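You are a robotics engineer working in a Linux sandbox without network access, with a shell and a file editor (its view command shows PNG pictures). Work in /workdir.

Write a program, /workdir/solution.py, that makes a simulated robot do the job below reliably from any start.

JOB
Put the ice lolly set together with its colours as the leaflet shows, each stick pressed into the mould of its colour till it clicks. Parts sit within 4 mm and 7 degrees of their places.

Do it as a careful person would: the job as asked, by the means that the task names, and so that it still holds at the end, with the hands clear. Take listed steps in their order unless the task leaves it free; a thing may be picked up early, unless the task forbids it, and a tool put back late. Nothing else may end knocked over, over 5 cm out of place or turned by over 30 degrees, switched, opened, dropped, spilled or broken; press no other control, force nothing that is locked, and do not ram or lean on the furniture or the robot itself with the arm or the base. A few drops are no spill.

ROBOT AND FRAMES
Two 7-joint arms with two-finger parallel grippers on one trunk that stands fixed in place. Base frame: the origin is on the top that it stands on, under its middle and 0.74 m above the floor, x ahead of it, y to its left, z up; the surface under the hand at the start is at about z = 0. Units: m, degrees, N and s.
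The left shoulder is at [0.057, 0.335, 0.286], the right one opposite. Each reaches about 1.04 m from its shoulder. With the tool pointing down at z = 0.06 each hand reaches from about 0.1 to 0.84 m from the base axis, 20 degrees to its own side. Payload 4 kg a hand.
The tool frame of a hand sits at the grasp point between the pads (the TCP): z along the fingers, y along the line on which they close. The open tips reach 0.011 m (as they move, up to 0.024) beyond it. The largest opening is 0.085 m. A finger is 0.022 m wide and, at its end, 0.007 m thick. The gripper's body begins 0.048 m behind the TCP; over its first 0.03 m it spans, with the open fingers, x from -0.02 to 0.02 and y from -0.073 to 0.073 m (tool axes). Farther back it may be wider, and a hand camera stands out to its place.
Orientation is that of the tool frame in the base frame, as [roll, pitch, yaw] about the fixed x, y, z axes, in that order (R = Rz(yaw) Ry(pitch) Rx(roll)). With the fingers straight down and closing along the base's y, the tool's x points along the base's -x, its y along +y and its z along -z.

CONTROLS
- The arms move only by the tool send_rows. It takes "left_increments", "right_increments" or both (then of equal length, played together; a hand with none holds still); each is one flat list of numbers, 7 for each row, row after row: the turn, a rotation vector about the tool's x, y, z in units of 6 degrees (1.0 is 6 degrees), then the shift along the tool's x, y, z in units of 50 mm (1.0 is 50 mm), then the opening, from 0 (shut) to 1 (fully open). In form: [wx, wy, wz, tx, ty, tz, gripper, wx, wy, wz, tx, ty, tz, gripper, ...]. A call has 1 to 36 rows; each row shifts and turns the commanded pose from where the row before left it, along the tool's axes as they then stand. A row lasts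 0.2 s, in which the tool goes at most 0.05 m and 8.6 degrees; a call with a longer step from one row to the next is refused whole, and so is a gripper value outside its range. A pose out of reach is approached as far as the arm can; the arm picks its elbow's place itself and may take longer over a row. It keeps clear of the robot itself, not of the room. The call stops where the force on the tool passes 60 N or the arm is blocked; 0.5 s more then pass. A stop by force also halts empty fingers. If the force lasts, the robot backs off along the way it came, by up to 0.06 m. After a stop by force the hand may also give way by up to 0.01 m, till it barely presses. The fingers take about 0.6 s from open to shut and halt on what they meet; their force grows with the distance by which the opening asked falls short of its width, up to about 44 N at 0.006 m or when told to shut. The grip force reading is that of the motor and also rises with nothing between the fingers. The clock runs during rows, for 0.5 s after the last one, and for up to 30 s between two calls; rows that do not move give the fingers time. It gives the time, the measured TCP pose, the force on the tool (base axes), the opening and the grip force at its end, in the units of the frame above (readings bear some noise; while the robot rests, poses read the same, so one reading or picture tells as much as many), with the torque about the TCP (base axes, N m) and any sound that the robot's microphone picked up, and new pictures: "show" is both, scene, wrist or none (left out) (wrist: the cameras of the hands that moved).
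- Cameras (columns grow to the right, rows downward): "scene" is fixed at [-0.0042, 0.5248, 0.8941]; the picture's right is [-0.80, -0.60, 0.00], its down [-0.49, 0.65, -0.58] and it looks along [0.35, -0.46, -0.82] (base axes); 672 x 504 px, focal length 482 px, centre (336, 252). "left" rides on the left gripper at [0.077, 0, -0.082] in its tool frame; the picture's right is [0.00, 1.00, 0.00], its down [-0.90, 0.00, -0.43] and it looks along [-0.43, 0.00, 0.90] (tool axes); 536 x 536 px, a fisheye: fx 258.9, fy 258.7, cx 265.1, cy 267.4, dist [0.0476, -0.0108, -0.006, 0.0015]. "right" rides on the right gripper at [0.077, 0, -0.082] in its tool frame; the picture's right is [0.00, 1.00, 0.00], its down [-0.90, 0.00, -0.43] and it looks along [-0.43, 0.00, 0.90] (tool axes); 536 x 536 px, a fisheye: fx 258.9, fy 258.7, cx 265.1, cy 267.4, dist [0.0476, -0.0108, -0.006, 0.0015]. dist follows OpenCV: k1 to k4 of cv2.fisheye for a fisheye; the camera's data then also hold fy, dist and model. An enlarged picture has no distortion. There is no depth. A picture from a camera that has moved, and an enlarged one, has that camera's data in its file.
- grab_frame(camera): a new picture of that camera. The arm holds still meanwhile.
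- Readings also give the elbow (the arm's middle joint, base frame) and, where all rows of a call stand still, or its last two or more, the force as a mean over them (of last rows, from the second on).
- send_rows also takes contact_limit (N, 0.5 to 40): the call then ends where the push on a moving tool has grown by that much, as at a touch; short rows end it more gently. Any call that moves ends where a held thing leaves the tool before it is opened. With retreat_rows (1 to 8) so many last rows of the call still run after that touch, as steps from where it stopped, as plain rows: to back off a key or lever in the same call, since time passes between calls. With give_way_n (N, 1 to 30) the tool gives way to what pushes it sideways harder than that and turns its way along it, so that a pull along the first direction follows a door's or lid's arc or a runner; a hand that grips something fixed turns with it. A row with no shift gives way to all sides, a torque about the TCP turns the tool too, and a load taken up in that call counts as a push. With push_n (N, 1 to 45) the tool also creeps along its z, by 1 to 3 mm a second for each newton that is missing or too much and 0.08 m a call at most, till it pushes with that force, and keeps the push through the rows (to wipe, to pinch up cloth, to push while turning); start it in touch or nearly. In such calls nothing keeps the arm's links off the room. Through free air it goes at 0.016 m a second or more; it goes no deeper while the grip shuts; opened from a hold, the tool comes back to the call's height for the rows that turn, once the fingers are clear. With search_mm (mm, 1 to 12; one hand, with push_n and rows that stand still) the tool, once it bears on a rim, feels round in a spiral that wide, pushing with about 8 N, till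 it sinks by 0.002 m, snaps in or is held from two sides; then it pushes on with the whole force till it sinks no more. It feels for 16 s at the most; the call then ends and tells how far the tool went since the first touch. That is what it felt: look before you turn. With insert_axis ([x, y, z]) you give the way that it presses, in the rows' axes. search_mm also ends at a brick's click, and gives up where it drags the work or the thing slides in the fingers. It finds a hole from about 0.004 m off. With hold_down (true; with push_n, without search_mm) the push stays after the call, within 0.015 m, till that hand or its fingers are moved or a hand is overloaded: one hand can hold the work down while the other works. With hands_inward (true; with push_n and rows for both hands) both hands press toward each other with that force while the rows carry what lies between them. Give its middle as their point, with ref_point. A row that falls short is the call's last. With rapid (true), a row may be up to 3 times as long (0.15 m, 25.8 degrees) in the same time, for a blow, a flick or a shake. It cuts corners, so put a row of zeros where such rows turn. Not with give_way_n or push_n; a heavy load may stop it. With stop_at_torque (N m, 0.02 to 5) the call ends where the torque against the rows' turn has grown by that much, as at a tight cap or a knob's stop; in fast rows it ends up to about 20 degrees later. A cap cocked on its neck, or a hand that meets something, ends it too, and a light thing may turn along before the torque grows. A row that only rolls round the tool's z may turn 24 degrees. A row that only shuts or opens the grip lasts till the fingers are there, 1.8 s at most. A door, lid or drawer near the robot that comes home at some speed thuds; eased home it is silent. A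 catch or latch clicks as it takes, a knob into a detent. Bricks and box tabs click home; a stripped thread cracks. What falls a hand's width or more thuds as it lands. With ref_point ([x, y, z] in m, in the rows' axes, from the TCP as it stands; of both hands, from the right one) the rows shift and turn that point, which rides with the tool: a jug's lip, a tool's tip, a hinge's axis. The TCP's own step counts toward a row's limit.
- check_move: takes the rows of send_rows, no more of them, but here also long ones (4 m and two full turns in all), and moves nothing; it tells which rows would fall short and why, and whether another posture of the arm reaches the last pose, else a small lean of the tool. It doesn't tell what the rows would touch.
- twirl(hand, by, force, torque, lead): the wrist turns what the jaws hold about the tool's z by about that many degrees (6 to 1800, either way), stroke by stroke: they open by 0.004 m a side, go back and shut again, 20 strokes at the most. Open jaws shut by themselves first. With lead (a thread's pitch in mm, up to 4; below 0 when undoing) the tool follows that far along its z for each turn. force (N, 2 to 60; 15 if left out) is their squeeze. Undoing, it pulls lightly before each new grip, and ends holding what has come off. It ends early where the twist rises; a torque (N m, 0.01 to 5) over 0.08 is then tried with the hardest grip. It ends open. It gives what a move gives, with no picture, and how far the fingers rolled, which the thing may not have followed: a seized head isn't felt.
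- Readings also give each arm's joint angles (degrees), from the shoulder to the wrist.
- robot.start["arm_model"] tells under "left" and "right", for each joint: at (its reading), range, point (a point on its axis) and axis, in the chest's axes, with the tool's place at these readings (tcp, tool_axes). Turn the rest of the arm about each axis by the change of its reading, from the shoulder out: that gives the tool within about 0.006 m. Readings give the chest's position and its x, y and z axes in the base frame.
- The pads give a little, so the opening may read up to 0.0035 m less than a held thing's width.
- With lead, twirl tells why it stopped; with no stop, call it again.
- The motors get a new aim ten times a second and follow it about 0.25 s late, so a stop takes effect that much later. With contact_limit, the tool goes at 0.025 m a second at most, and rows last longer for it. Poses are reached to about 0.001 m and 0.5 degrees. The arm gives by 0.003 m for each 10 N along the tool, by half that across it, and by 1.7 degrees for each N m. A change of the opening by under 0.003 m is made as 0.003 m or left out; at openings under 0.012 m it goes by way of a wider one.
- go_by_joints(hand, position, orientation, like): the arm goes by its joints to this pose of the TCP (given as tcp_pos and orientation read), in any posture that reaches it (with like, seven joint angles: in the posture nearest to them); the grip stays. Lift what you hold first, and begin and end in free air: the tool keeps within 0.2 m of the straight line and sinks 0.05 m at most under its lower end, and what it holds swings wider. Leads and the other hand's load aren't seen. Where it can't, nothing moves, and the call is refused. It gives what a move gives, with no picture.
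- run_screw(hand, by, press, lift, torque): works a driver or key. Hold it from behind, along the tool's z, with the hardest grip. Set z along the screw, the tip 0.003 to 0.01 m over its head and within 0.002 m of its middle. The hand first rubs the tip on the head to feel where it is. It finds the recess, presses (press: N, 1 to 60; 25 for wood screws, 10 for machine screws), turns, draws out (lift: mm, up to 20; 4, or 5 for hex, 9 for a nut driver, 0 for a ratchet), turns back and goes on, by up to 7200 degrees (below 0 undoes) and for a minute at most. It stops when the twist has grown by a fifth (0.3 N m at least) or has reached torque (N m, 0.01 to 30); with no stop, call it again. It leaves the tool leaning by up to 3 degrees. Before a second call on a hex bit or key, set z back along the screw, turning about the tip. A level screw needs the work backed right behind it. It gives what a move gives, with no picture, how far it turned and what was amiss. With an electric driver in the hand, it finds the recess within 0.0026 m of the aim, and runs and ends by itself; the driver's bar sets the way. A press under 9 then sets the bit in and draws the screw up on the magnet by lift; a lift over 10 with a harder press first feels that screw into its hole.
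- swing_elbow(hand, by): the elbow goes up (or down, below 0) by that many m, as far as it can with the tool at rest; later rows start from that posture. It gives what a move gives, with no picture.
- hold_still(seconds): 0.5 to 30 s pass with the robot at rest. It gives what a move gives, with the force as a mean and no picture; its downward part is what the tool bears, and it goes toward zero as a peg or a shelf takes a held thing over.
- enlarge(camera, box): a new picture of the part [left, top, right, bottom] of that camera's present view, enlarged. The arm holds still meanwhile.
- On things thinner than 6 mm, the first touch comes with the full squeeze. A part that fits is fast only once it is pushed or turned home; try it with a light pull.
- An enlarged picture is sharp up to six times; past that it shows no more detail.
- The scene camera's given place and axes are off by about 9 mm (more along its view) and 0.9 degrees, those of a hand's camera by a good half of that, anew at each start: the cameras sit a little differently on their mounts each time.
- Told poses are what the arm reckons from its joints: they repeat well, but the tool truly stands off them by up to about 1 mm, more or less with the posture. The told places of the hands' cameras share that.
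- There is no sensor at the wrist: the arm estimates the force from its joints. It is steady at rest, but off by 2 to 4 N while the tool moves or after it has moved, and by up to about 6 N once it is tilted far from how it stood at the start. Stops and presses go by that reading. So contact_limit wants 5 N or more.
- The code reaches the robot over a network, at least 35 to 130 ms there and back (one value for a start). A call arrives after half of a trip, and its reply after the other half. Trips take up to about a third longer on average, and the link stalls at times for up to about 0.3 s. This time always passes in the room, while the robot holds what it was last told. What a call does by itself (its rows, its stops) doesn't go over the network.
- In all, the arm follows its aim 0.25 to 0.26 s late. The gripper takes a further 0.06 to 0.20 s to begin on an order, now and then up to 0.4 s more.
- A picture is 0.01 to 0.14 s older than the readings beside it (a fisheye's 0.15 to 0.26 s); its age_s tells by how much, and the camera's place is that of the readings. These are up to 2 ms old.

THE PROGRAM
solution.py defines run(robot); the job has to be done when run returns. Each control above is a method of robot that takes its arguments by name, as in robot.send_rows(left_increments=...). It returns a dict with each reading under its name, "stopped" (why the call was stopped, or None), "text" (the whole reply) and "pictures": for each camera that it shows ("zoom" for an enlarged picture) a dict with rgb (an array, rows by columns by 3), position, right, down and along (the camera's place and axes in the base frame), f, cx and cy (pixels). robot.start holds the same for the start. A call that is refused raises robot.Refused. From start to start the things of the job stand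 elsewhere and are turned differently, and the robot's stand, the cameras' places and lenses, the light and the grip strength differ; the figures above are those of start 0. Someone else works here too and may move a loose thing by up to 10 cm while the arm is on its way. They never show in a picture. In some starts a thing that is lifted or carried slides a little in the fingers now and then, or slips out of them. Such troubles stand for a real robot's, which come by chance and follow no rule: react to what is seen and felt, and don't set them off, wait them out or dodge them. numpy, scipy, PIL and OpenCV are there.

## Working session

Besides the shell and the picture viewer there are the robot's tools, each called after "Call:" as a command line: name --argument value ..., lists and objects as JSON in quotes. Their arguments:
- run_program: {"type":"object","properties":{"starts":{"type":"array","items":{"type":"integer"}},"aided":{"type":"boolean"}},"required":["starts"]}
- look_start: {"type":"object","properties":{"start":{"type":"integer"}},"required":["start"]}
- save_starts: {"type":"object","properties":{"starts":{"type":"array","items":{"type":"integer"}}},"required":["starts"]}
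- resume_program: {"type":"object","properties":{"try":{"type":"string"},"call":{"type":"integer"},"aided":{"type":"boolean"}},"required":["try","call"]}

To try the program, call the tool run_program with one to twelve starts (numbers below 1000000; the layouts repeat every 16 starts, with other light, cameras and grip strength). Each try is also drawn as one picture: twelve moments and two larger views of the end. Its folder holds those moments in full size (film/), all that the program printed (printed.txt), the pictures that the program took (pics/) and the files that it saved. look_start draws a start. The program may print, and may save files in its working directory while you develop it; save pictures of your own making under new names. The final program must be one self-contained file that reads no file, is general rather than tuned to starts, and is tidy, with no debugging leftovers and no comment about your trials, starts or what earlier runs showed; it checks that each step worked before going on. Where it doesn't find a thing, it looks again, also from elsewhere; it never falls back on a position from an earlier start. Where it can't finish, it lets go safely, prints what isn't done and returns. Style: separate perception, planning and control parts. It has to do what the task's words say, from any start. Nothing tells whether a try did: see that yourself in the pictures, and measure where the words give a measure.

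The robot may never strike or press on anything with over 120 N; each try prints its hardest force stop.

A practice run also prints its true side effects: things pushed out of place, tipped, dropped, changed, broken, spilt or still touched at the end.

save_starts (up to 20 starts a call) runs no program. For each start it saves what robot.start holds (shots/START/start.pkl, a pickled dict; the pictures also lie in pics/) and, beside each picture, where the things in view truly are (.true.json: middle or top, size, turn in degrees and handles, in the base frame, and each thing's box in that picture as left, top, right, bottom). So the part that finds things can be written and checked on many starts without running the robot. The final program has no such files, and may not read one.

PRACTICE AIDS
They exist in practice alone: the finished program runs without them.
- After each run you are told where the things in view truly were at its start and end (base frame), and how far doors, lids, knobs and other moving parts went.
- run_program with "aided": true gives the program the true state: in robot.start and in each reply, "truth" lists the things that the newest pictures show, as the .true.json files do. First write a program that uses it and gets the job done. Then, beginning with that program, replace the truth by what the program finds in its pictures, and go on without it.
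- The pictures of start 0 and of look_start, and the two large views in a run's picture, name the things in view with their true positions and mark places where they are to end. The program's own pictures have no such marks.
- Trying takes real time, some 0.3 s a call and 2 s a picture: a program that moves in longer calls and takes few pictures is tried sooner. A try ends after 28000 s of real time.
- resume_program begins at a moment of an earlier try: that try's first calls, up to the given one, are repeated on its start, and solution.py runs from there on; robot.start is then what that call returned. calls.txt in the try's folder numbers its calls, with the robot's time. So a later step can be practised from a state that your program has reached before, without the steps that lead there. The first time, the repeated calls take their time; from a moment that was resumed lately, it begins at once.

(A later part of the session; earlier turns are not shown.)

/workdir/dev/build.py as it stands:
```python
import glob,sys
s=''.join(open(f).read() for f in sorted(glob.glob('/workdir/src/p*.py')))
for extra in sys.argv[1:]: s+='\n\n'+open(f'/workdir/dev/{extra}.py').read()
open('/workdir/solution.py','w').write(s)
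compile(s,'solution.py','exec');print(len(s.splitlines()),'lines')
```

```bash
cd /workdir && cat src/p6_job.py
```

```text
# ======================================================================================
# The job
# ======================================================================================

# From where the left hand first looks round, and its wrist's roll there; the right one mirrors it.
LOOKOUTS = ((.47, .24, .37, 120), (.45, -.02, .37, 40), (.25, .22, .36, -40), (.22, -.02, .33, -120))
# For each kind of part: how far above its seat it hangs clear, how far above it the tight part of
# the way begins, within what height it counts as being in, and how much play it has there.
Fitting = namedtuple('Fitting', 'clear tight home play')
FITTINGS = {END: Fitting(.010, .010, .004, .001), RACK: Fitting(.011, .011, .003, .002),
            MOULD: Fitting(.051, .051, .010, .003), STICK: Fitting(.056, .012, .006, .0015)}
# The forces with which a stick is pressed, till it clicks.
PRESSES = (25, 38)
# Where to feel for a seat: along its x and y in units of the play, and turned by degrees.
NUDGES = ((0, 0, 0), (0, 0, 0), (1, 0, 0), (-1, 0, 0), (0, 1, 0), (0, -1, 0), (0, 0, .8), (0, 0, -.8),
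          (1, 1, 0), (-1, -1, 0), (1, -1, 0), (-1, 1, 0),
          (0, 2.2, 0), (0, -2.2, 0), (2.2, 0, 0), (-2.2, 0, 0), (0, 3.5, 0), (0, -3.5, 0))


class Scout:
    """Moves the hands' cameras about to find things."""

    def __init__(self, body, scene):
        self.body, self.scene, self.planner = body, scene, body.planner

    def look_round(self, start):
        """Views of the whole table from high above."""
        body = self.body
        views = [body.view(arm, start['pictures'][hand]) for hand, arm in body.arms.items()]
        for arm in body.arms.values():
            arm.glide(moved(z=max(LOOKOUTS[0][2] - arm.pose[2, 3], 0)) @ arm.pose, .04)
        self.planner.choose_parking(0)
        for hand in ('right', 'left'):
            arm = body.arms[hand]
            for x, y, z, roll in LOOKOUTS:
                place = np.array([x, SIDE[hand] * y, z])
                way = place - self.planner.linkages[hand].shoulder
                yaw = math.degrees(math.atan2(way[1], way[0])) + 180 - SIDE[hand] * roll
                stop = self.planner.best_stop(hand, [pointing_down(place, yaw)])
                if stop:
                    body.go_alone(arm, stop)
                    views.append(body.view(arm))
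            body.park(arm)
            views.append(body.view(arm))
        return views

    def look_at(self, point, height=.2, count=2):
        """Views of a point from several sides, by whichever hand is better placed."""
        views = []
        for hand in sorted(SIDE, key=lambda hand: (self.body.arms[hand].load is not None,
                                                   length(point - self.body.arms[hand].pose[:3, 3]))):
            while len(views) < count:
                stop = self.planner.viewpoint(hand, point, height, [view.pose[:3, 3] for view in views])
                if stop is None:
                    break
                arm = self.body.arms[hand]
                try:
                    self.body.go_alone(arm, stop)
                except Barred:
                    break
                if arm.load is None and arm.width < WIDEST - .005:
                    arm.open(WIDEST)
                views.append(self.body.view(arm))
                self.notice_absent(views[-1])
        return views

    def survey(self, start):
        """Finds everything; returns the colours of the six places as the leaflet shows them."""
        scene = self.scene
        views = self.look_round(start)
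        scene.find_landmarks(views)
        scene.table = table_grid(views)
        for thing in scene.landmarks:
            if thing.lost:
                self.locate(thing, views)
        self.planner.choose_parking(60)
        for part in scene.parts:
            if part.lost:
                scene.find(part, views, scene.SURE)
        for part in scene.parts:
            if part.lost:
                self.locate(part, views)
        scene.table = table_grid(views, boxes_of(scene.parts))
        for _ in range(3):
            order = scene.colour_order(views)
            if order:
                return order
            views = self.look_at(apply(scene.leaflet.pose, KEY_PATCHES.mean(0) - [0, .06, 0]))
        raise Trouble('the colours on the leaflet cannot be made out')

    def locate(self, thing, views):
        """Looks where a thing seems to be, else where least was seen; adds what it sees to the views."""
        scene, points = self.scene, self.scene.table.points
        last = None if thing.pose is None else thing.core
        remoteness = 1.0 if last is None else 1 + (length(points[:, :2] - last[:2]) / .1) ** 2
        if not thing.seated:
            thing.pose = None
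        may_be_home = not thing.seated and (thing.has_been_seated or thing.kind is MOULD and scene.rack.seated)
        tried = np.zeros(len(points))
        for attempt in range(14):
            if views and may_be_home and scene.in_seat(thing, views):
                scene.seat(thing)
                return
            region = {} if last is None or attempt > 8 else dict(centre=last, radius=.16 + .04 * attempt)
            fit = scene.best_fit(thing, views, anywhere=last is not None or attempt > 1, **region) if views else None
            spot = apply(fit.pose, thing.kind.core) if fit and fit.quality > .2 else None
            seen = spot is not None and exposure(views, spot[None], fit.others)[0]
            least = scene.SURE if seen < 4 else scene.GOOD if seen < 8 or attempt < 6 else scene.FAIR
            if spot is not None and fit.quality > least and seen > .6:
                scene.note(thing, fit.pose)
                return
            if spot is None or seen > 8 or tried[length(points - spot).argmin()] > 1.5:
                boxes = scene.others(thing)
                covered = (STAND + boxes).distances(points + .01 * UP).min(1) < .012
                need = (exposure(views, points + .01 * UP, boxes) + .05 + 2 * tried) * remoteness
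                spot = points[np.where(covered & (attempt > 0 or last is None), np.inf, need).argmin()]
            tried += np.exp(-(length(points[:, :2] - spot[:2]) / .08) ** 2)
            views += self.look_at(spot, .24 if thing.kind.small else .3)
        raise Missing(f'the {thing.name} is nowhere to be seen')

    def find_lost(self):
        views = []
        for thing in self.scene.things * 2:
            if thing.lost:
                self.locate(thing, views)

    def inspect(self):
        """Looks at the stand from several sides, to see that all that was put in is still in place."""
        scene = self.scene
        views = [] if scene.anchor.lost else self.look_at(scene.base.core, .28, 3)
        if not views or not scene.follow_stand(views):
            self.locate(scene.anchor, views)
        scene.check_stand(views)

    def notice_absent(self, view):
        """Counts the things near the camera as lost that are no longer where they were; returns them."""
        scene, loads = self.scene, [arm.load for arm in self.body.arms.values()]
        absent = scene.absent([thing for thing in scene.things
                               if thing not in loads and (thing is scene.anchor or not thing.seated)], view)
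        for thing in absent:
            thing.lost = True
        return absent


class Handler:
    """Picks parts up, passes them from hand to hand, and puts them in their places."""

    def __init__(self, body, scene, scout):
        self.body, self.scene, self.scout, self.planner = body, scene, scout, body.planner

    def look(self, arm, thing, spread=PINCHED):
        """Close views of a thing; the hold on what is held and the things round it are checked in them."""
        views = self.body.close_views(arm, thing)
        if arm.load:
            self.check_hold(arm, views, spread)
        absent = self.scout.notice_absent(views[0])
        if absent:
            raise Trouble(f'the {absent[0].name} is not where it was')
        return views

    def close_in(self, arm, part, grip):
        """Takes the last step to a part and shuts the fingers on it; else backs off."""
        target = part.pose @ grip.pose
        arm.feel(target)
        if difference(arm.pose, target)[0] < .005:
            arm.shut()
            if arm.grips(grip.width):
                return
        arm.open(grip.opening)
        arm.glide(arm.pose @ moved(z=-BACK_OFF))
        raise Trouble(f'the {arm.hand} hand missed the {part.name}')

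    def pick(self, part, visit):
        arm, grip, scene = self.body.arms[visit.hand], visit.grip, self.scene
        arm.open(grip.opening)
        self.body.go_alone(arm, visit.stop)
        views = []
        for back in (BACK_OFF / 2, BACK_OFF / 5):
            views += self.look(arm, part)
            fit = scene.refit(part, views)
            if fit.quality < scene.FAIR:
                part.lost = True
                raise Trouble(f'the {part.name} does not lie as it seemed')
            scene.note(part, fit.pose)
            if not self.planner.still_works(arm.hand, part, part.pose, grip, False):
                raise Trouble(f'the {part.name} needs another grip')
            arm.settle(part.pose @ grip.pose @ moved(z=-back), .0006)
        self.close_in(arm, part, grip)
        arm.hold(part, part.pose)
        arm.rise(PICK_LIFT)

    def check_hold(self, arm, views, spread):
        """Sees how the part really sits in the fingers."""
        fit = self.scene.held_fit(arm.load, arm.pose, views, spread)
        if fit.quality < self.scene.FAIR:
            raise Trouble(f'it is unclear how the {arm.load.name} sits in the {arm.hand} hand')
        arm.hold(arm.load, fit.pose)

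    def hand_over(self, part, handover):
        body, grip = self.body, handover.taking.grip
        taker, giver = body.arms[handover.taking.hand], body.arms[OTHER[handover.taking.hand]]
        body.go_alone(giver, handover.stop)
        taker.open(grip.opening)
        body.go(taker, handover.taking.stop)
        self.check_hold(giver, body.close_views(giver, part), ASKEW)
        views = []
        for back in (BACK_OFF / 2, BACK_OFF / 5):
            views += body.close_views(taker, part)
            self.check_hold(giver, views, OFFERED)
            if not self.planner.hands_fit(giver.grip, grip, .002):
                raise Trouble(f'the {part.name} has shifted in the {giver.hand} hand')
            taker.settle(part.pose @ grip.pose @ moved(z=-back), .0006)
        self.close_in(taker, part, grip)
        taker.hold(part, part.pose)
        giver.open(giver.width + HANDOVER_SLACK)
        giver.glide(giver.pose @ moved(z=-BACK_OFF))
        self.check_hold(taker, body.close_views(taker, part), PINCHED)

    def see_stand(self, views):
        if not self.scene.follow_stand(views):
            self.scene.anchor.lost = True
            raise Trouble(f'the {self.scene.anchor.name} is not where it was')

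    def see_seat(self, part, views):
        """Where a part belongs, by the stand or by its own mould."""
        scene, mouth = self.scene, None
        if part.kind is STICK:
            mouth = (scene.mouth(part.colour, views, scene.SURE)
                     or scene.mouth(part.colour, views, scene.FAIR if scene.follow_stand(views) else scene.GOOD))
        if not mouth and part is not scene.rack:
            self.see_stand(views)
        seat = scene.base.pose @ part.seat
        if mouth:
            seat[:2, 3] = mouth
        return seat

    def aim(self, arm, goal):
        """Looks at the held part and at its seat; returns the goal as it now appears."""
        part = arm.load
        seat = self.see_seat(part, self.look(arm, part))
        goal = nearest_twin(seat, goal)
        if not self.planner.still_works(arm.hand, part, goal, arm.grip, True):
            raise Trouble(f'the {part.name} cannot go in as it is held')
        return goal

    @staticmethod
    def push_home(arm, goal):
        """Lowers the held part toward its seat, and presses a stick in; says whether it is home."""
        part, fitting = arm.load, FITTINGS[arm.load.kind]

        def gap():
            return part.pose[2, 3] - goal[2, 3]

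        arm.heard_click = False
        arm.feel(moved(z=-.004) @ goal @ arm.grip.pose, stride=2 * fitting.play)
        if not arm.heard_click and .003 < gap() < fitting.tight - .004:
            arm.feel(moved(z=-.004 - gap()) @ arm.pose, 10, .002)
        if part.kind is not STICK:
            return gap() < fitting.home
        for force in PRESSES:
            if gap() < fitting.home and not arm.heard_click:
                arm.feel(moved(z=-.045) @ arm.pose, force, .002)
        return arm.heard_click

    def insert(self, arm, goal):
        """Feels for the seat at and round the goal; says whether the held part went home."""
        part, fitting = arm.load, FITTINGS[arm.load.kind]
        for x, y, turn in NUDGES:
            nudged = goal @ moved(x * fitting.play, y * fitting.play) @ turned('z', turn)
            arm.settle(moved(z=fitting.tight + .005) @ nudged @ arm.grip.pose)
            if self.push_home(arm, nudged):
                return True
            arm.rise(goal[2, 3] + fitting.tight + .006 - part.pose[2, 3])
        return False

    def let_go(self, arm):
        arm.open(arm.width + RELEASE_SLACK)
        arm.glide(arm.pose @ moved(z=-BACK_OFF))

    def fit_in(self, part, visit):
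        """Puts a held part into its seat and checks it there."""
        arm, goal, scene = self.body.arms[visit.hand], visit.pose, self.scene
        beside = part is scene.rack and self.planner.stop_beside(arm.hand, visit.stop, goal)
        if beside:
            self.body.go_alone(arm, beside)
            self.see_stand(self.look(arm, scene.base))
        self.body.go_alone(arm, visit.stop)
        goal = self.aim(arm, goal)
        arm.settle(moved(z=FITTINGS[part.kind].clear + .014) @ goal @ arm.grip.pose, .0006)
        goal = self.aim(arm, goal)
        arm.settle(moved(z=FITTINGS[part.kind].clear + .009) @ goal @ arm.grip.pose, .0006)
        if not self.insert(arm, goal):
            arm.rise(goal[2, 3] + PLACE_LIFT - part.pose[2, 3])
            raise Misfit(f'the {part.name} did not go home')
        self.let_go(arm)
        scene.seat(part)
        views = self.body.close_views(arm, part)
        if part is not scene.rack:
            scene.follow_stand(views)
        scene.check_seats([part], views)
        if not part.seated:
            raise Trouble(f'the {part.name} does not sit in its place')

    def lay_down(self, part, visit):
        arm = self.body.arms[visit.hand]
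        self.body.go_alone(arm, visit.stop)
        self.look(arm, part, ASKEW)
        arm.settle(moved(z=.012) @ visit.pose @ arm.grip.pose, .001)
        arm.feel(moved(z=-.002) @ visit.pose @ arm.grip.pose, stride=.002)
        self.let_go(arm)
        part.pose = visit.pose

    def draw_out(self, drag):
        """Bears lightly on a part with shut fingers and draws it along."""
        arm = self.body.arms[drag.hand]
        arm.shut()
        self.body.go_alone(arm, drag.stop)
        if arm.feel(moved(z=-.012) @ drag.touch, stride=.002)['stopped']:
            arm.rise(-.002)
            arm.glide(moved(*drag.way) @ arm.pose, .004, push_n=LIGHT_PUSH)
        arm.rise(PICK_LIFT)

    def shed(self, arm):
        """Sets the held part down on bare table by feel, however it may sit in the fingers."""
        part, stop = arm.load, self.planner.shedding_stop(arm.hand, self.scene.table)
        self.body.go_alone(arm, stop)
        arm.feel(moved(z=.002 - gripper(arm.width).lowest(arm.pose[None])[0]) @ arm.pose, stride=.005)
        self.let_go(arm)
        part.lost = True


class Job:
    """Builds the set in the leaflet's order."""

    def __init__(self, robot):
        self.robot, self.scene = robot, Scene()
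        self.body = Body(robot, self.scene.things)
        self.planner = self.body.planner
        self.scout = Scout(self.body, self.scene)
        self.handler = Handler(self.body, self.scene, self.scout)

    def bring(self, part, goals, put):
        """Works step by step, planning anew each time; says whether `put` has left the part at a goal."""
        shunned, troubles = [], Counter()
        while troubles.total() < 12:
            plan = None
            try:
                self.scout.find_lost()
                if part.seated:
                    return True
                plan = self.planner.transfer(part, goals(), shunned)
                if plan is None or troubles[Misfit] == 2:
                    return False
                if plan.picking:
                    self.handler.pick(part, plan.picking)
                elif plan.handover:
                    self.handler.hand_over(part, plan.handover)
                else:
                    put(part, plan.placing)
                    return True
            except (Dropped, Missing):
                raise
            except Trouble as trouble:
                print(f'Trying again: {trouble}.')
                troubles[type(trouble)] += 1
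                if plan and plan.picking:
                    shunned.append(plan.picking)
                if troubles.total() % 3 == 0:
                    self.start_afresh(part)
        raise Trouble(f'the {part.name} keeps going wrong')

    def start_afresh(self, part):
        """Empties the hands, and forgets where exactly a part is."""
        self.empty_hands()
        part.lost = True

    def seats(self, part):
        return [self.scene.base.pose @ part.seat @ twin for twin in (np.eye(4), HALF_TURN)]

    def places_aside(self, part, rest):
        """Where a part could rest on the table, if possible so that it can be taken straight to its seat."""
        def leads_on(place):
            laid = copy.copy(part)
            laid.pose = place
            return self.planner.transfer(laid, self.seats(part))

        free = self.planner.free_places(part, rest, self.scene.table)
        return list(filter(leads_on, free)) or free

    def set_aside(self, part):
        """Gets a part to lie elsewhere: lays it there, or else sets it down anyhow or draws it along."""
        for rest in part.kind.rests[:3]:
            if self.bring(part, functools.partial(self.places_aside, part, rest), self.handler.lay_down):
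                return
        if not any(arm.load for arm in self.body.arms.values()):
            drag = self.planner.drag(part, self.scene.table)
            if drag:
                self.handler.draw_out(drag)
        self.start_afresh(part)

    def install(self, part):
        """Brings a part to its seat; if that fails, sets it aside and sees to what it should go into."""
        for _ in range(4):
            for loose in self.scene.lying_on_stand():
                if loose is not part:
                    self.set_aside(loose)
            if self.bring(part, lambda: self.seats(part), self.handler.fit_in):
                return
            self.set_aside(part)
            seated = [other for other in self.scene.parts if other.seated]
            self.scout.inspect()
            if not all(other.seated for other in seated):
                raise Trouble('a part has come out of its place')
        raise Trouble(f'there is no way to bring the {part.name} to its place')

    def build(self):
        """Installs part after part; after a mishap and at the end, goes over the stand again."""
        sequence = self.scene.assign_seats(self.scout.survey(self.robot.start))
        patience = 30
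        while patience > 0:
            patience -= 1
            try:
                self.empty_hands()
                if any(part.seated for part in sequence):
                    self.scout.inspect()
                    self.scout.find_lost()
                if all(part.seated for part in sequence):
                    return
                for part in sequence:
                    if not part.seated:
                        self.install(part)
            except Trouble as trouble:
                print(f'Looking everything over: {trouble}.')
                patience -= 0 if isinstance(trouble, Dropped) else 5

    def empty_hands(self):
        for arm in self.body.arms.values():
            if arm.load:
                self.handler.shed(arm)

    def finish(self):
        """Leaves the hands empty and clear of the work."""
        with contextlib.suppress(Trouble):
            self.empty_hands()
        for arm in self.body.arms.values():
            with contextlib.suppress(Trouble):
                self.body.park(arm)


def run(robot):
    job = Job(robot)
    try:
        job.build()
    except (Trouble, robot.Refused) as trouble:
        print(f'Giving up: {trouble}.')
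    job.finish()
    missing = [part.name for part in job.scene.parts if not part.seated]
    print(f'Not done: {", ".join(missing)}.' if missing else 'The set is put together.')
```

```bash
cd /workdir && (OMP_NUM_THREADS=1 timeout 560 python dev/fake.py 6 drop=3,9 > /tmp/f6.txt 2>&1 & OMP_NUM_THREADS=1 timeout 560 python dev/fake.py 11 move=5 > /tmp/f11.txt 2>&1; wait); tail -8 /tmp/f6.txt; tail -8 /tmp/f11.txt
```

```text
DROP first end (309.4 145.2 45.0|90.0 0.0 12.1)
Looking everything over: the second end slipped out of the left hand.
DROP rack (273.7 -229.9 0.0|0.0 0.0 -81.6)
Looking everything over: the rack slipped out of the right hand.
The set is put together.
lay 6 sim 755 real 260 off: []
MOVE yellow mould
The set is put together.
lay 11 sim 769 real 209 off: []
```

```bash
cd /workdir && mkdir -p bak/ctx9_start && cp src/*.py bak/ctx9_start/ && python dev/build.py dbg stress && cat dev/stress.py
```

```text
2239 lines
# ---- practice only: lets parts go at random early in a carry ----
_RNG = [None]; _DROPS = Counter()
_old_travel = Arm.travel
def _travel(self, stop, linkage):
    if _RNG[0] is None: _RNG[0] = np.random.default_rng(int(abs(self.robot.start['pictures']['left']['rgb'].sum())) % 100000)
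    r = _RNG[0]
    if self.load and _STATE.get('grab') != _STATE.get('seen'):
        _STATE['seen'] = _STATE.get('grab')
        if r.random() < {STICK: .4, MOULD: .3, END: .3, RACK: .3}[self.load.kind] and _DROPS[self.load.name] < 2 and _DROPS.total() < 9:
            J = np.linspace(self.joints, stop.joints, 60); T = linkage.forward(J)[2]
            way = np.cumsum(length(np.diff(T[:, :3, 3], axis=0, prepend=T[:1, :3, 3])))
            k = max(1, int(min(np.searchsorted(way, r.uniform(0, .25)), 59)))
            _old_travel(self, Stop(T[k], J[k]), linkage)
            _DROPS[self.load.name] += 1; log('STRESS drop', self.load.name, _ps(self.load.pose))
            self.robot.send_rows(**{f'{self.hand}_increments': [0.] * 6 + [min(1., (self.width + .014) / WIDEST)] + ([0.] * 6 + [min(1., (self.width + .014) / WIDEST)]) * 3})
            self.robot.send_rows(**{f'{self.hand}_increments': [0.] * 14})
    return _old_travel(self, stop, linkage)
Arm.travel = _travel
_wrap(Arm, 'shut', after=lambda s, *a: _STATE.update(grab=_STATE.get('grab', 0) + 1))
def _truth(self, r, dt, thing, views):
    rep = _STATE.get('truth') or {}
    key = {'first end': 'stand end', 'second end': 'stand end', 'rack': 'mould rack', 'base': 'lolly stand base'}.get(thing.name, thing.name.replace(' ', ' lolly '))
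    log('  TRUTH', key, rep.get(key), 'mine', thing.pose is not None and _ps(thing.pose))
_wrap(Scout, 'locate', after=_truth)
_old_get = _Robot.__getattr__
def _get(s, name):
    f = _old_get(s, name)
    def call(**k):
        rep = f(**k)
        t = rep.get('truth')
        if t:
            for x in (t.get('things', []) if isinstance(t, dict) else t):
                if isinstance(x, dict) and 'name' in x: _STATE.setdefault('truth', {})[x['name']] = (x.get('centre'), x.get('yaw'), x.get('tilt'))
        return rep
    return call
_Robot.__getattr__ = _get
def print(*a, **k):
    if k: _print(*a, **k)
    else:
        log('PRINT', *a)
        if not a[0].startswith(('Trying', 'Looking')): _print(*a)
```

Call:
run_program --starts '[38,44,45,46,47,34,39,41]' --aided true

```text
start 38: the program ran to its end; ended at 1914 s after 1140 calls; force stops 0; side effects: none; picture: runs/024_start38/film.png
truly, at the start (base frame, m): lolly stand base middle [0.399, -0.055, 0.008], turned 91.0 degrees; stand end middle [0.142, -0.027, 0.028], turned 33.0 degrees; stand end middle [0.231, -0.112, 0.028], turned -144.0 degrees; mould rack middle [0.569, -0.156, 0.014], turned -74.0 degrees; red lolly mould middle [0.184, 0.167, 0.04], turned 135.0 degrees; orange lolly mould middle [0.244, 0.039, 0.04], turned 95.0 degrees; yellow lolly mould middle [0.366, 0.188, 0.04], turned -128.0 degrees; green lolly mould middle [0.048, 0.15, 0.04], turned -166.0 degrees; blue lolly mould middle [0.186, 0.066, 0.04], turned 0.0 degrees; purple lolly mould middle [0.015, 0.206, 0.04], turned 166.0 degrees; red lolly stick middle [0.624, 0.228, 0.018], turned 84.0 degrees; orange lolly stick middle [0.691, 0.339, 0.018], turned -159.0 degrees; yellow lolly stick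 middle [0.34, 0.009, 0.023], turned 101.0 degrees; green lolly stick middle [0.468, 0.148, 0.018], turned -63.0 degrees; blue lolly stick middle [0.787, -0.146, 0.018], turned 115.0 degrees; purple lolly stick middle [0.799, 0.161, 0.018], turned -8.0 degrees
truly, at the end (base frame, m): lolly stand base middle [0.397, -0.055, 0.008], turned 91.0 degrees; stand end middle [0.395, 0.057, 0.033], turned 91.0 degrees; stand end middle [0.398, -0.167, 0.033], turned -89.0 degrees; mould rack middle [0.397, -0.055, 0.065], turned -89.0 degrees; red lolly mould middle [0.427, 0.012, 0.045], turned 91.0 degrees; orange lolly mould middle [0.43, -0.053, 0.045], turned 91.0 degrees; yellow lolly mould middle [0.43, -0.119, 0.045], turned 91.0 degrees; green lolly mould middle [0.363, 0.01, 0.045], turned 91.0 degrees; blue lolly mould middle [0.363, -0.057, 0.045], turned 91.0 degrees; purple lolly mould middle [0.364, -0.12, 0.045], turned 91.0 degrees; red lolly stick middle [0.427, 0.012, 0.075], turned 91.0 degrees; orange lolly stick middle [0.43, -0.053, 0.075], turned -90.0 degrees; yellow lolly stick middle [0.43, -0.119, 0.075], turned 90.0 degrees; green lolly stick middle [0.363, 0.01, 0.075], turned -88.0 degrees; blue lolly stick middle [0.363, -0.056, 0.075], turned 91.0 degrees; purple lolly stick middle [0.364, -0.12, 0.075], turned 91.0 degrees
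The set is put together.

start 44: the program ran to its end; ended at 1824 s after 1100 calls; force stops 0; side effects: none; picture: runs/024_start44/film.png
truly, at the start (base frame, m): lolly stand base middle [0.364, -0.109, 0.008], turned 128.0 degrees; stand end middle [0.169, 0.244, 0.028], turned -65.0 degrees; stand end middle [0.149, 0.094, 0.028], turned 175.0 degrees; mould rack middle [0.668, -0.148, 0.014], turned -113.0 degrees; red lolly mould middle [0.096, -0.068, 0.04], turned -143.0 degrees; orange lolly mould middle [-0.034, 0.187, 0.04], turned 96.0 degrees; yellow lolly mould middle [0.4, 0.071, 0.04], turned -174.0 degrees; green lolly mould middle [0.088, 0.104, 0.04], turned -138.0 degrees; blue lolly mould middle [0.044, 0.214, 0.04], turned -170.0 degrees; purple lolly mould middle [0.19, -0.05, 0.04], turned 121.0 degrees; red lolly stick middle [0.793, 0.076, 0.018], turned -37.0 degrees; orange lolly stick middle [0.613, 0.234, 0.018], turned -104.0 degrees; yellow lolly stick middle [0.334, 0.211, 0.018], turned -142.0 degrees; green lolly stick middle [0.736, 0.304, 0.018], turned -178.0 degrees; blue lolly stick middle [0.487, 0.174, 0.018], turned -146.0 degrees; purple lolly stick middle [0.567, 0.039, 0.018], turned -96.0 degrees
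truly, at the end (base frame, m): lolly stand base middle [0.363, -0.109, 0.008], turned 128.0 degrees; stand end middle [0.294, -0.02, 0.033], turned -52.0 degrees; stand end middle [0.432, -0.198, 0.033], turned -52.0 degrees; mould rack middle [0.363, -0.109, 0.065], turned -52.0 degrees; red lolly mould middle [0.348, -0.038, 0.045], turned 128.0 degrees; orange lolly mould middle [0.389, -0.088, 0.045], turned -52.0 degrees; yellow lolly mould middle [0.429, -0.142, 0.045], turned 128.0 degrees; green lolly mould middle [0.298, -0.078, 0.045], turned 128.0 degrees; blue lolly mould middle [0.337, -0.128, 0.045], turned -52.0 degrees; purple lolly mould middle [0.379, -0.182, 0.045], turned 128.0 degrees; red lolly stick middle [0.348, -0.038, 0.075], turned -52.0 degrees; orange lolly stick middle [0.389, -0.088, 0.075], turned 128.0 degrees; yellow lolly stick middle [0.429, -0.142, 0.075], turned 128.0 degrees; green lolly stick middle [0.298, -0.078, 0.075], turned 128.0 degrees; blue lolly stick middle [0.338, -0.128, 0.075], turned 129.0 degrees; purple lolly stick middle [0.379, -0.182, 0.075], turned 128.0 degrees
The set is put together.

start 45: the program ran to its end; ended at 3050 s after 1793 calls; force stops 0; side effects: none; picture: runs/024_start45/film.png
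truly, at the start (base frame, m): lolly stand base middle [0.283, 0.059, 0.008], turned -87.0 degrees; stand end middle [0.629, 0.378, 0.028], turned -177.0 degrees; stand end middle [0.532, -0.023, 0.028], turned -177.0 degrees; mould rack middle [0.209, -0.259, 0.014], turned -89.0 degrees; red lolly mould middle [0.454, 0.328, 0.04], turned -23.0 degrees; orange lolly mould middle [0.42, 0.427, 0.04], turned -52.0 degrees; yellow lolly mould middle [0.343, 0.267, 0.04], turned -97.0 degrees; green lolly mould middle [0.581, 0.499, 0.04], turned 18.0 degrees; blue lolly mould middle [0.412, 0.506, 0.04], turned 31.0 degrees; purple lolly mould middle [0.54, 0.283, 0.04], turned -89.0 degrees; red lolly stick middle [0.499, -0.277, 0.052], turned -90.0 degrees; orange lolly stick middle [0.584, -0.32, 0.018], turned 44.0 degrees; yellow lolly stick middle [0.573, -0.205, 0.018], turned 12.0 degrees; green lolly stick middle [0.435, 0.208, 0.018], turned 64.0 degrees; blue lolly stick middle [0.421, -0.01, 0.018], turned -104.0 degrees; purple lolly stick middle [0.336, -0.269, 0.018], turned -42.0 degrees
truly, at the end (base frame, m): lolly stand base middle [0.282, 0.059, 0.008], turned -87.0 degrees; stand end middle [0.278, 0.171, 0.033], turned -88.0 degrees; stand end middle [0.288, -0.053, 0.033], turned 92.0 degrees; mould rack middle [0.282, 0.06, 0.065], turned -88.0 degrees; red lolly mould middle [0.312, 0.127, 0.045], turned -87.0 degrees; orange lolly mould middle [0.314, 0.062, 0.045], turned 92.0 degrees; yellow lolly mould middle [0.317, -0.004, 0.045], turned -87.0 degrees; green lolly mould middle [0.248, 0.125, 0.045], turned 93.0 degrees; blue lolly mould middle [0.249, 0.058, 0.045], turned -86.0 degrees; purple lolly mould middle [0.252, -0.007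, 0.045], turned -88.0 degrees; red lolly stick middle [0.312, 0.127, 0.075], turned -88.0 degrees; orange lolly stick middle [0.314, 0.062, 0.075], turned -88.0 degrees; yellow lolly stick middle [0.317, -0.004, 0.075], turned -87.0 degrees; green lolly stick middle [0.248, 0.125, 0.075], turned 92.0 degrees; blue lolly stick middle [0.249, 0.058, 0.075], turned -88.0 degrees; purple lolly stick middle [0.252, -0.007, 0.075], turned -87.0 degrees
The set is put together.

start 46: the program ran to its end; ended at 1794 s after 1138 calls; force stops 0; side effects: none; picture: runs/024_start46/film.png
truly, at the start (base frame, m): lolly stand base middle [0.25, 0.122, 0.008], turned -8.0 degrees; stand end middle [0.284, 0.309, 0.028], turned -99.0 degrees; stand end middle [0.472, 0.181, 0.028], turned 147.0 degrees; mould rack middle [0.227, -0.253, 0.014], turned 79.0 degrees; red lolly mould middle [0.493, 0.31, 0.04], turned 47.0 degrees; orange lolly mould middle [0.199, 0.337, 0.04], turned -66.0 degrees; yellow lolly mould middle [0.383, 0.269, 0.04], turned 135.0 degrees; green lolly mould middle [0.298, 0.391, 0.04], turned 20.0 degrees; blue lolly mould middle [0.558, 0.188, 0.04], turned -93.0 degrees; purple lolly mould middle [0.538, 0.413, 0.04], turned -125.0 degrees; red lolly stick middle [0.573, -0.191, 0.018], turned 35.0 degrees; orange lolly stick middle [0.562, -0.123, 0.018], turned 14.0 degrees; yellow lolly stick middle [0.37, -0.059, 0.018], turned 105.0 degrees; green lolly stick middle [0.463, -0.355, 0.018], turned 116.0 degrees; blue lolly stick middle [0.556, -0.303, 0.018], turned 1.0 degrees; purple lolly stick middle [0.469, 0.058, 0.018], turned 137.0 degrees
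truly, at the end (base frame, m): lolly stand base middle [0.25, 0.122, 0.008], turned -8.0 degrees; stand end middle [0.139, 0.138, 0.033], turned -8.0 degrees; stand end middle [0.361, 0.108, 0.033], turned 172.0 degrees; mould rack middle [0.251, 0.124, 0.065], turned 172.0 degrees; red lolly mould middle [0.312, 0.081, 0.045], turned -8.0 degrees; orange lolly mould middle [0.247, 0.091, 0.045], turned -8.0 degrees; yellow lolly mould middle [0.18, 0.099, 0.045], turned 172.0 degrees; green lolly mould middle [0.321, 0.147, 0.045], turned -8.0 degrees; blue lolly mould middle [0.256, 0.155, 0.045], turned 172.0 degrees; purple lolly mould middle [0.189, 0.166, 0.045], turned -8.0 degrees; red lolly stick middle [0.312, 0.081, 0.075], turned 172.0 degrees; orange lolly stick middle [0.247, 0.091, 0.075], turned -7.0 degrees; yellow lolly stick middle [0.18, 0.099, 0.075], turned 172.0 degrees; green lolly stick middle [0.321, 0.147, 0.075], turned 174.0 degrees; blue lolly stick middle [0.256, 0.155, 0.075], turned 171.0 degrees; purple lolly stick middle [0.189, 0.166, 0.075], turned -7.0 degrees
The set is put together.

start 47: the program ran to its end; ended at 2277 s after 1382 calls; force stops 0; side effects: none; picture: runs/024_start47/film.png
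truly, at the start (base frame, m): lolly stand base middle [0.181, 0.131, 0.008], turned -75.0 degrees; stand end middle [0.494, -0.042, 0.028], turned -105.0 degrees; stand end middle [0.419, 0.205, 0.028], turned 14.0 degrees; mould rack middle [0.15, -0.13, 0.014], turned -4.0 degrees; red lolly mould middle [0.429, 0.441, 0.04], turned 117.0 degrees; orange lolly mould middle [0.241, 0.335, 0.04], turned -4.0 degrees; yellow lolly mould middle [0.473, 0.081, 0.04], turned 108.0 degrees; green lolly mould middle [0.543, 0.368, 0.04], turned 173.0 degrees; blue lolly mould middle [0.568, 0.072, 0.04], turned -128.0 degrees; purple lolly mould middle [0.515, 0.235, 0.04], turned 8.0 degrees; red lolly stick middle [0.349, -0.31, 0.018], turned -37.0 degrees; orange lolly stick middle [0.265, -0.293, 0.018], turned 2.0 degrees; yellow lolly stick middle [0.331, -0.007, 0.018], turned -17.0 degrees; green lolly stick middle [0.499, -0.133, 0.052], turned -90.0 degrees; blue lolly stick middle [0.624, -0.303, 0.018], turned -106.0 degrees; purple lolly stick middle [0.627, -0.243, 0.018], turned 30.0 degrees
truly, at the end (base frame, m): lolly stand base middle [0.181, 0.131, 0.008], turned -75.0 degrees; stand end middle [0.21, 0.023, 0.033], turned 105.0 degrees; stand end middle [0.153, 0.239, 0.033], turned 105.0 degrees; mould rack middle [0.182, 0.132, 0.065], turned -75.0 degrees; red lolly mould middle [0.198, 0.204, 0.045], turned -75.0 degrees; orange lolly mould middle [0.214, 0.14, 0.045], turned 104.0 degrees; yellow lolly mould middle [0.23, 0.076, 0.045], turned 105.0 degrees; green lolly mould middle [0.134, 0.186, 0.045], turned 105.0 degrees; blue lolly mould middle [0.151, 0.122, 0.045], turned -75.0 degrees; purple lolly mould middle [0.165, 0.06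, 0.046], turned -75.0 degrees; red lolly stick middle [0.198, 0.204, 0.075], turned 106.0 degrees; orange lolly stick middle [0.214, 0.14, 0.075], turned 106.0 degrees; yellow lolly stick middle [0.23, 0.076, 0.075], turned -74.0 degrees; green lolly stick middle [0.134, 0.186, 0.075], turned 104.0 degrees; blue lolly stick middle [0.151, 0.123, 0.075], turned 104.0 degrees; purple lolly stick middle [0.166, 0.06, 0.076], turned -75.0 degrees
The set is put together.

start 34: the program ran to its end; ended at 2763 s after 1351 calls; force stops 1, the hardest at 69 N; side effects: none; picture: runs/024_start34/film.png
truly, at the start (base frame, m): lolly stand base middle [0.311, 0.02, 0.008], turned -90.0 degrees; stand end middle [0.339, 0.327, 0.028], turned 132.0 degrees; stand end middle [0.537, 0.043, 0.028], turned 52.0 degrees; mould rack middle [0.254, -0.257, 0.014], turned 18.0 degrees; red lolly mould middle [0.156, 0.092, 0.04], turned 117.0 degrees; orange lolly mould middle [0.424, 0.367, 0.04], turned -5.0 degrees; yellow lolly mould middle [0.462, 0.091, 0.04], turned 99.0 degrees; green lolly mould middle [0.556, 0.15, 0.04], turned 142.0 degrees; blue lolly mould middle [0.59, -0.068, 0.04], turned -89.0 degrees; purple lolly mould middle [0.453, 0.313, 0.04], turned 81.0 degrees; red lolly stick middle [0.571, -0.278, 0.018], turned 130.0 degrees; orange lolly stick middle [0.593, -0.385, 0.018], turned -41.0 degrees; yellow lolly stick middle [0.58, -0.163, 0.018], turned -166.0 degrees; green lolly stick middle [0.437, -0.06, 0.018], turned -139.0 degrees; blue lolly stick middle [0.394, -0.407, 0.018], turned 124.0 degrees; purple lolly stick middle [0.441, -0.255, 0.052], turned -90.0 degrees
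truly, at the end (base frame, m): lolly stand base middle [0.31, 0.021, 0.008], turned -90.0 degrees; stand end middle [0.31, 0.133, 0.033], turned 90.0 degrees; stand end middle [0.31, -0.091, 0.033], turned 90.0 degrees; mould rack middle [0.309, 0.021, 0.065], turned 90.0 degrees; red lolly mould middle [0.343, 0.088, 0.045], turned 90.0 degrees; orange lolly mould middle [0.343, 0.022, 0.045], turned -90.0 degrees; yellow lolly mould middle [0.342, -0.046, 0.045], turned 90.0 degrees; green lolly mould middle [0.277, 0.089, 0.045], turned 90.0 degrees; blue lolly mould middle [0.276, 0.021, 0.045], turned -90.0 degrees; purple lolly mould middle [0.276, -0.044, 0.045], turned 90.0 degrees; red lolly stick middle [0.343, 0.088, 0.075], turned 90.0 degrees; orange lolly stick middle [0.343, 0.022, 0.075], turned -91.0 degrees; yellow lolly stick middle [0.342, -0.046, 0.075], turned 90.0 degrees; green lolly stick middle [0.277, 0.089, 0.075], turned -90.0 degrees; blue lolly stick middle [0.276, 0.021, 0.075], turned 90.0 degrees; purple lolly stick middle [0.276, -0.044, 0.075], turned -90.0 degrees
The set is put together.

start 39: the program ran to its end; ended at 1690 s after 1097 calls; force stops 0; side effects: none; picture: runs/024_start39/film.png
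truly, at the start (base frame, m): lolly stand base middle [0.252, 0.237, 0.008], turned -1.0 degrees; stand end middle [0.456, 0.27, 0.028], turned -29.0 degrees; stand end middle [0.304, 0.069, 0.028], turned 19.0 degrees; mould rack middle [0.197, -0.149, 0.014], turned -98.0 degrees; red lolly mould middle [0.319, 0.497, 0.04], turned 6.0 degrees; orange lolly mould middle [0.578, 0.376, 0.04], turned -6.0 degrees; yellow lolly mould middle [0.497, 0.373, 0.04], turned 155.0 degrees; green lolly mould middle [0.547, 0.557, 0.04], turned 115.0 degrees; blue lolly mould middle [0.282, 0.373, 0.04], turned -66.0 degrees; purple lolly mould middle [0.38, 0.395, 0.04], turned 97.0 degrees; red lolly stick middle [0.335, -0.21, 0.018], turned -92.0 degrees; orange lolly stick middle [0.551, 0.068, 0.018], turned 30.0 degrees; yellow lolly stick middle [0.385, -0.065, 0.018], turned -26.0 degrees; green lolly stick middle [0.594, -0.206, 0.018], turned -124.0 degrees; blue lolly stick middle [0.574, 0.186, 0.018], turned 172.0 degrees; purple lolly stick middle [0.403, 0.068, 0.018], turned -99.0 degrees
truly, at the end (base frame, m): lolly stand base middle [0.252, 0.238, 0.008], turned -1.0 degrees; stand end middle [0.364, 0.237, 0.033], turned -1.0 degrees; stand end middle [0.14, 0.241, 0.033], turned -1.0 degrees; mould rack middle [0.252, 0.239, 0.065], turned -1.0 degrees; red lolly mould middle [0.318, 0.205, 0.045], turned 179.0 degrees; orange lolly mould middle [0.25, 0.206, 0.045], turned -1.0 degrees; yellow lolly mould middle [0.184, 0.208, 0.045], turned 179.0 degrees; green lolly mould middle [0.319, 0.27, 0.045], turned -1.0 degrees; blue lolly mould middle [0.252, 0.273, 0.045], turned -1.0 degrees; purple lolly mould middle [0.188, 0.274, 0.045], turned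 179.0 degrees; red lolly stick middle [0.318, 0.205, 0.075], turned 179.0 degrees; orange lolly stick middle [0.25, 0.206, 0.075], turned -1.0 degrees; yellow lolly stick middle [0.184, 0.208, 0.075], turned 178.0 degrees; green lolly stick middle [0.319, 0.27, 0.075], turned 179.0 degrees; blue lolly stick middle [0.252, 0.273, 0.075], turned 180.0 degrees; purple lolly stick middle [0.188, 0.274, 0.075], turned 179.0 degrees
The set is put together.

start 41: the program ran to its end; ended at 2210 s after 1325 calls; force stops 0; side effects: none; picture: runs/024_start41/film.png
truly, at the start (base frame, m): lolly stand base middle [0.274, 0.106, 0.008], turned -95.0 degrees; stand end middle [0.414, 0.082, 0.028], turned 10.0 degrees; stand end middle [0.477, 0.026, 0.028], turned 148.0 degrees; mould rack middle [0.27, -0.168, 0.014], turned -92.0 degrees; red lolly mould middle [0.424, 0.222, 0.04], turned 91.0 degrees; orange lolly mould middle [0.325, 0.452, 0.04], turned -114.0 degrees; yellow lolly mould middle [0.347, 0.281, 0.04], turned 150.0 degrees; green lolly mould middle [0.304, 0.348, 0.04], turned -30.0 degrees; blue lolly mould middle [0.236, 0.342, 0.04], turned -42.0 degrees; purple lolly mould middle [0.45, 0.551, 0.04], turned -162.0 degrees; red lolly stick middle [0.516, -0.112, 0.018], turned -139.0 degrees; orange lolly stick middle [0.509, -0.3, 0.018], turned 112.0 degrees; yellow lolly stick middle [0.516, 0.228, 0.018], turned 75.0 degrees; green lolly stick middle [0.543, -0.213, 0.018], turned 179.0 degrees; blue lolly stick middle [0.12, -0.08, 0.018], turned 94.0 degrees; purple lolly stick middle [0.392, -0.313, 0.018], turned -81.0 degrees
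truly, at the end (base frame, m): lolly stand base middle [0.274, 0.107, 0.008], turned -95.0 degrees; stand end middle [0.283, 0.219, 0.033], turned 85.0 degrees; stand end middle [0.263, -0.005, 0.033], turned 85.0 degrees; mould rack middle [0.272, 0.107, 0.065], turned -95.0 degrees; red lolly mould middle [0.31, 0.171, 0.045], turned 85.0 degrees; orange lolly mould middle [0.305, 0.105, 0.045], turned -95.0 degrees; yellow lolly mould middle [0.299, 0.038, 0.045], turned 85.0 degrees; green lolly mould middle [0.244, 0.175, 0.045], turned -95.0 degrees; blue lolly mould middle [0.239, 0.111, 0.045], turned -95.0 degrees; purple lolly mould middle [0.234, 0.043, 0.045], turned 84.0 degrees; red lolly stick middle [0.31, 0.171, 0.075], turned 85.0 degrees; orange lolly stick middle [0.305, 0.105, 0.075], turned -95.0 degrees; yellow lolly stick middle [0.299, 0.038, 0.075], turned -95.0 degrees; green lolly stick middle [0.244, 0.175, 0.075], turned 84.0 degrees; blue lolly stick middle [0.239, 0.111, 0.075], turned 85.0 degrees; purple lolly stick middle [0.234, 0.043, 0.075], turned 86.0 degrees
The set is put together.
```

```bash
cd /workdir && for s in 38 44 45 46 47 34 39 41; do echo "== $s"; grep -c "STRESS drop" runs/024_start$s/log.txt; grep "PRINT" runs/024_start$s/log.txt | grep -v "slipped out" | cut -c1-150; done
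```

```text
== 38
9
  431 PRINT Trying again: the first end needs another grip.
 1914 PRINT The set is put together.
== 44
9
 1824 PRINT The set is put together.
== 45
9
  301 PRINT Trying again: the second end does not lie as it seemed.
  332 PRINT Trying again: the second end does not lie as it seemed.
  431 PRINT Trying again: the second end does not lie as it seemed.
  618 PRINT Trying again: there is no clear way for the left arm.
  620 PRINT Trying again: there is no clear way for the left arm.
  622 PRINT Trying again: there is no clear way for the left arm.
  958 PRINT Trying again: the rack did not go home.
 1080 PRINT Trying again: the rack did not go home.
 1116 PRINT Looking everything over: a part has come out of its place.
 1327 PRINT Trying again: the purple stick is not where it was.
 2243 PRINT Trying again: the orange stick needs another grip.
 2542 PRINT Trying again: the yellow stick has shifted in the right hand.
 3050 PRINT The set is put together.
== 46
9
 1794 PRINT The set is put together.
== 47
8
  636 PRINT Trying again: the rack did not go home.
  970 PRINT Trying again: the rack is not where it was.
 1003 PRINT Trying again: the rack is not where it was.
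 1105 PRINT Trying again: the rack is not where it was.
 1179 PRINT Trying again: the rack is not where it was.
 2277 PRINT The set is put together.
== 34
9
  655 PRINT Trying again: the orange stick has shifted in the right hand.
  860 PRINT Trying again: the red stick is not where it was.
 1102 PRINT Trying again: it is unclear how the red stick sits in the right hand.
 1111 PRINT Trying again: it is unclear how the red stick sits in the right hand.
 1120 PRINT Trying again: it is unclear how the red stick sits in the right hand.
 1131 PRINT Looking everything over: the right arm was stopped on its way.
 1183 PRINT Trying again: the red stick is not where it was.
 1464 PRINT Looking everything over: the red stick is nowhere to be seen.
 2077 PRINT Looking everything over: the red stick is nowhere to be seen.
 2763 PRINT The set is put together.
== 39
8
  345 PRINT Trying again: it is unclear how the first end sits in the left hand.
 1690 PRINT The set is put together.
== 41
9
  262 PRINT Trying again: the second end needs another grip.
  833 PRINT Trying again: the yellow mould is not where it was.
 2000 PRINT Trying again: the green stick does not lie as it seemed.
 2210 PRINT The set is put together.
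```

```bash
cd /workdir && grep -n -i "force" runs/024_start34/log.txt | head -10; grep -n -i "stop" runs/024_start34/calls.txt | grep -v -i "touch" | head
```

```text
373: 1131    #707 go_b r {} [509.2 357.6 125.9] F [-14.1  -4.7   2.6] w4.4 stopped : the force on the tool passed its limit at 69 N (the readings are from after the 
```

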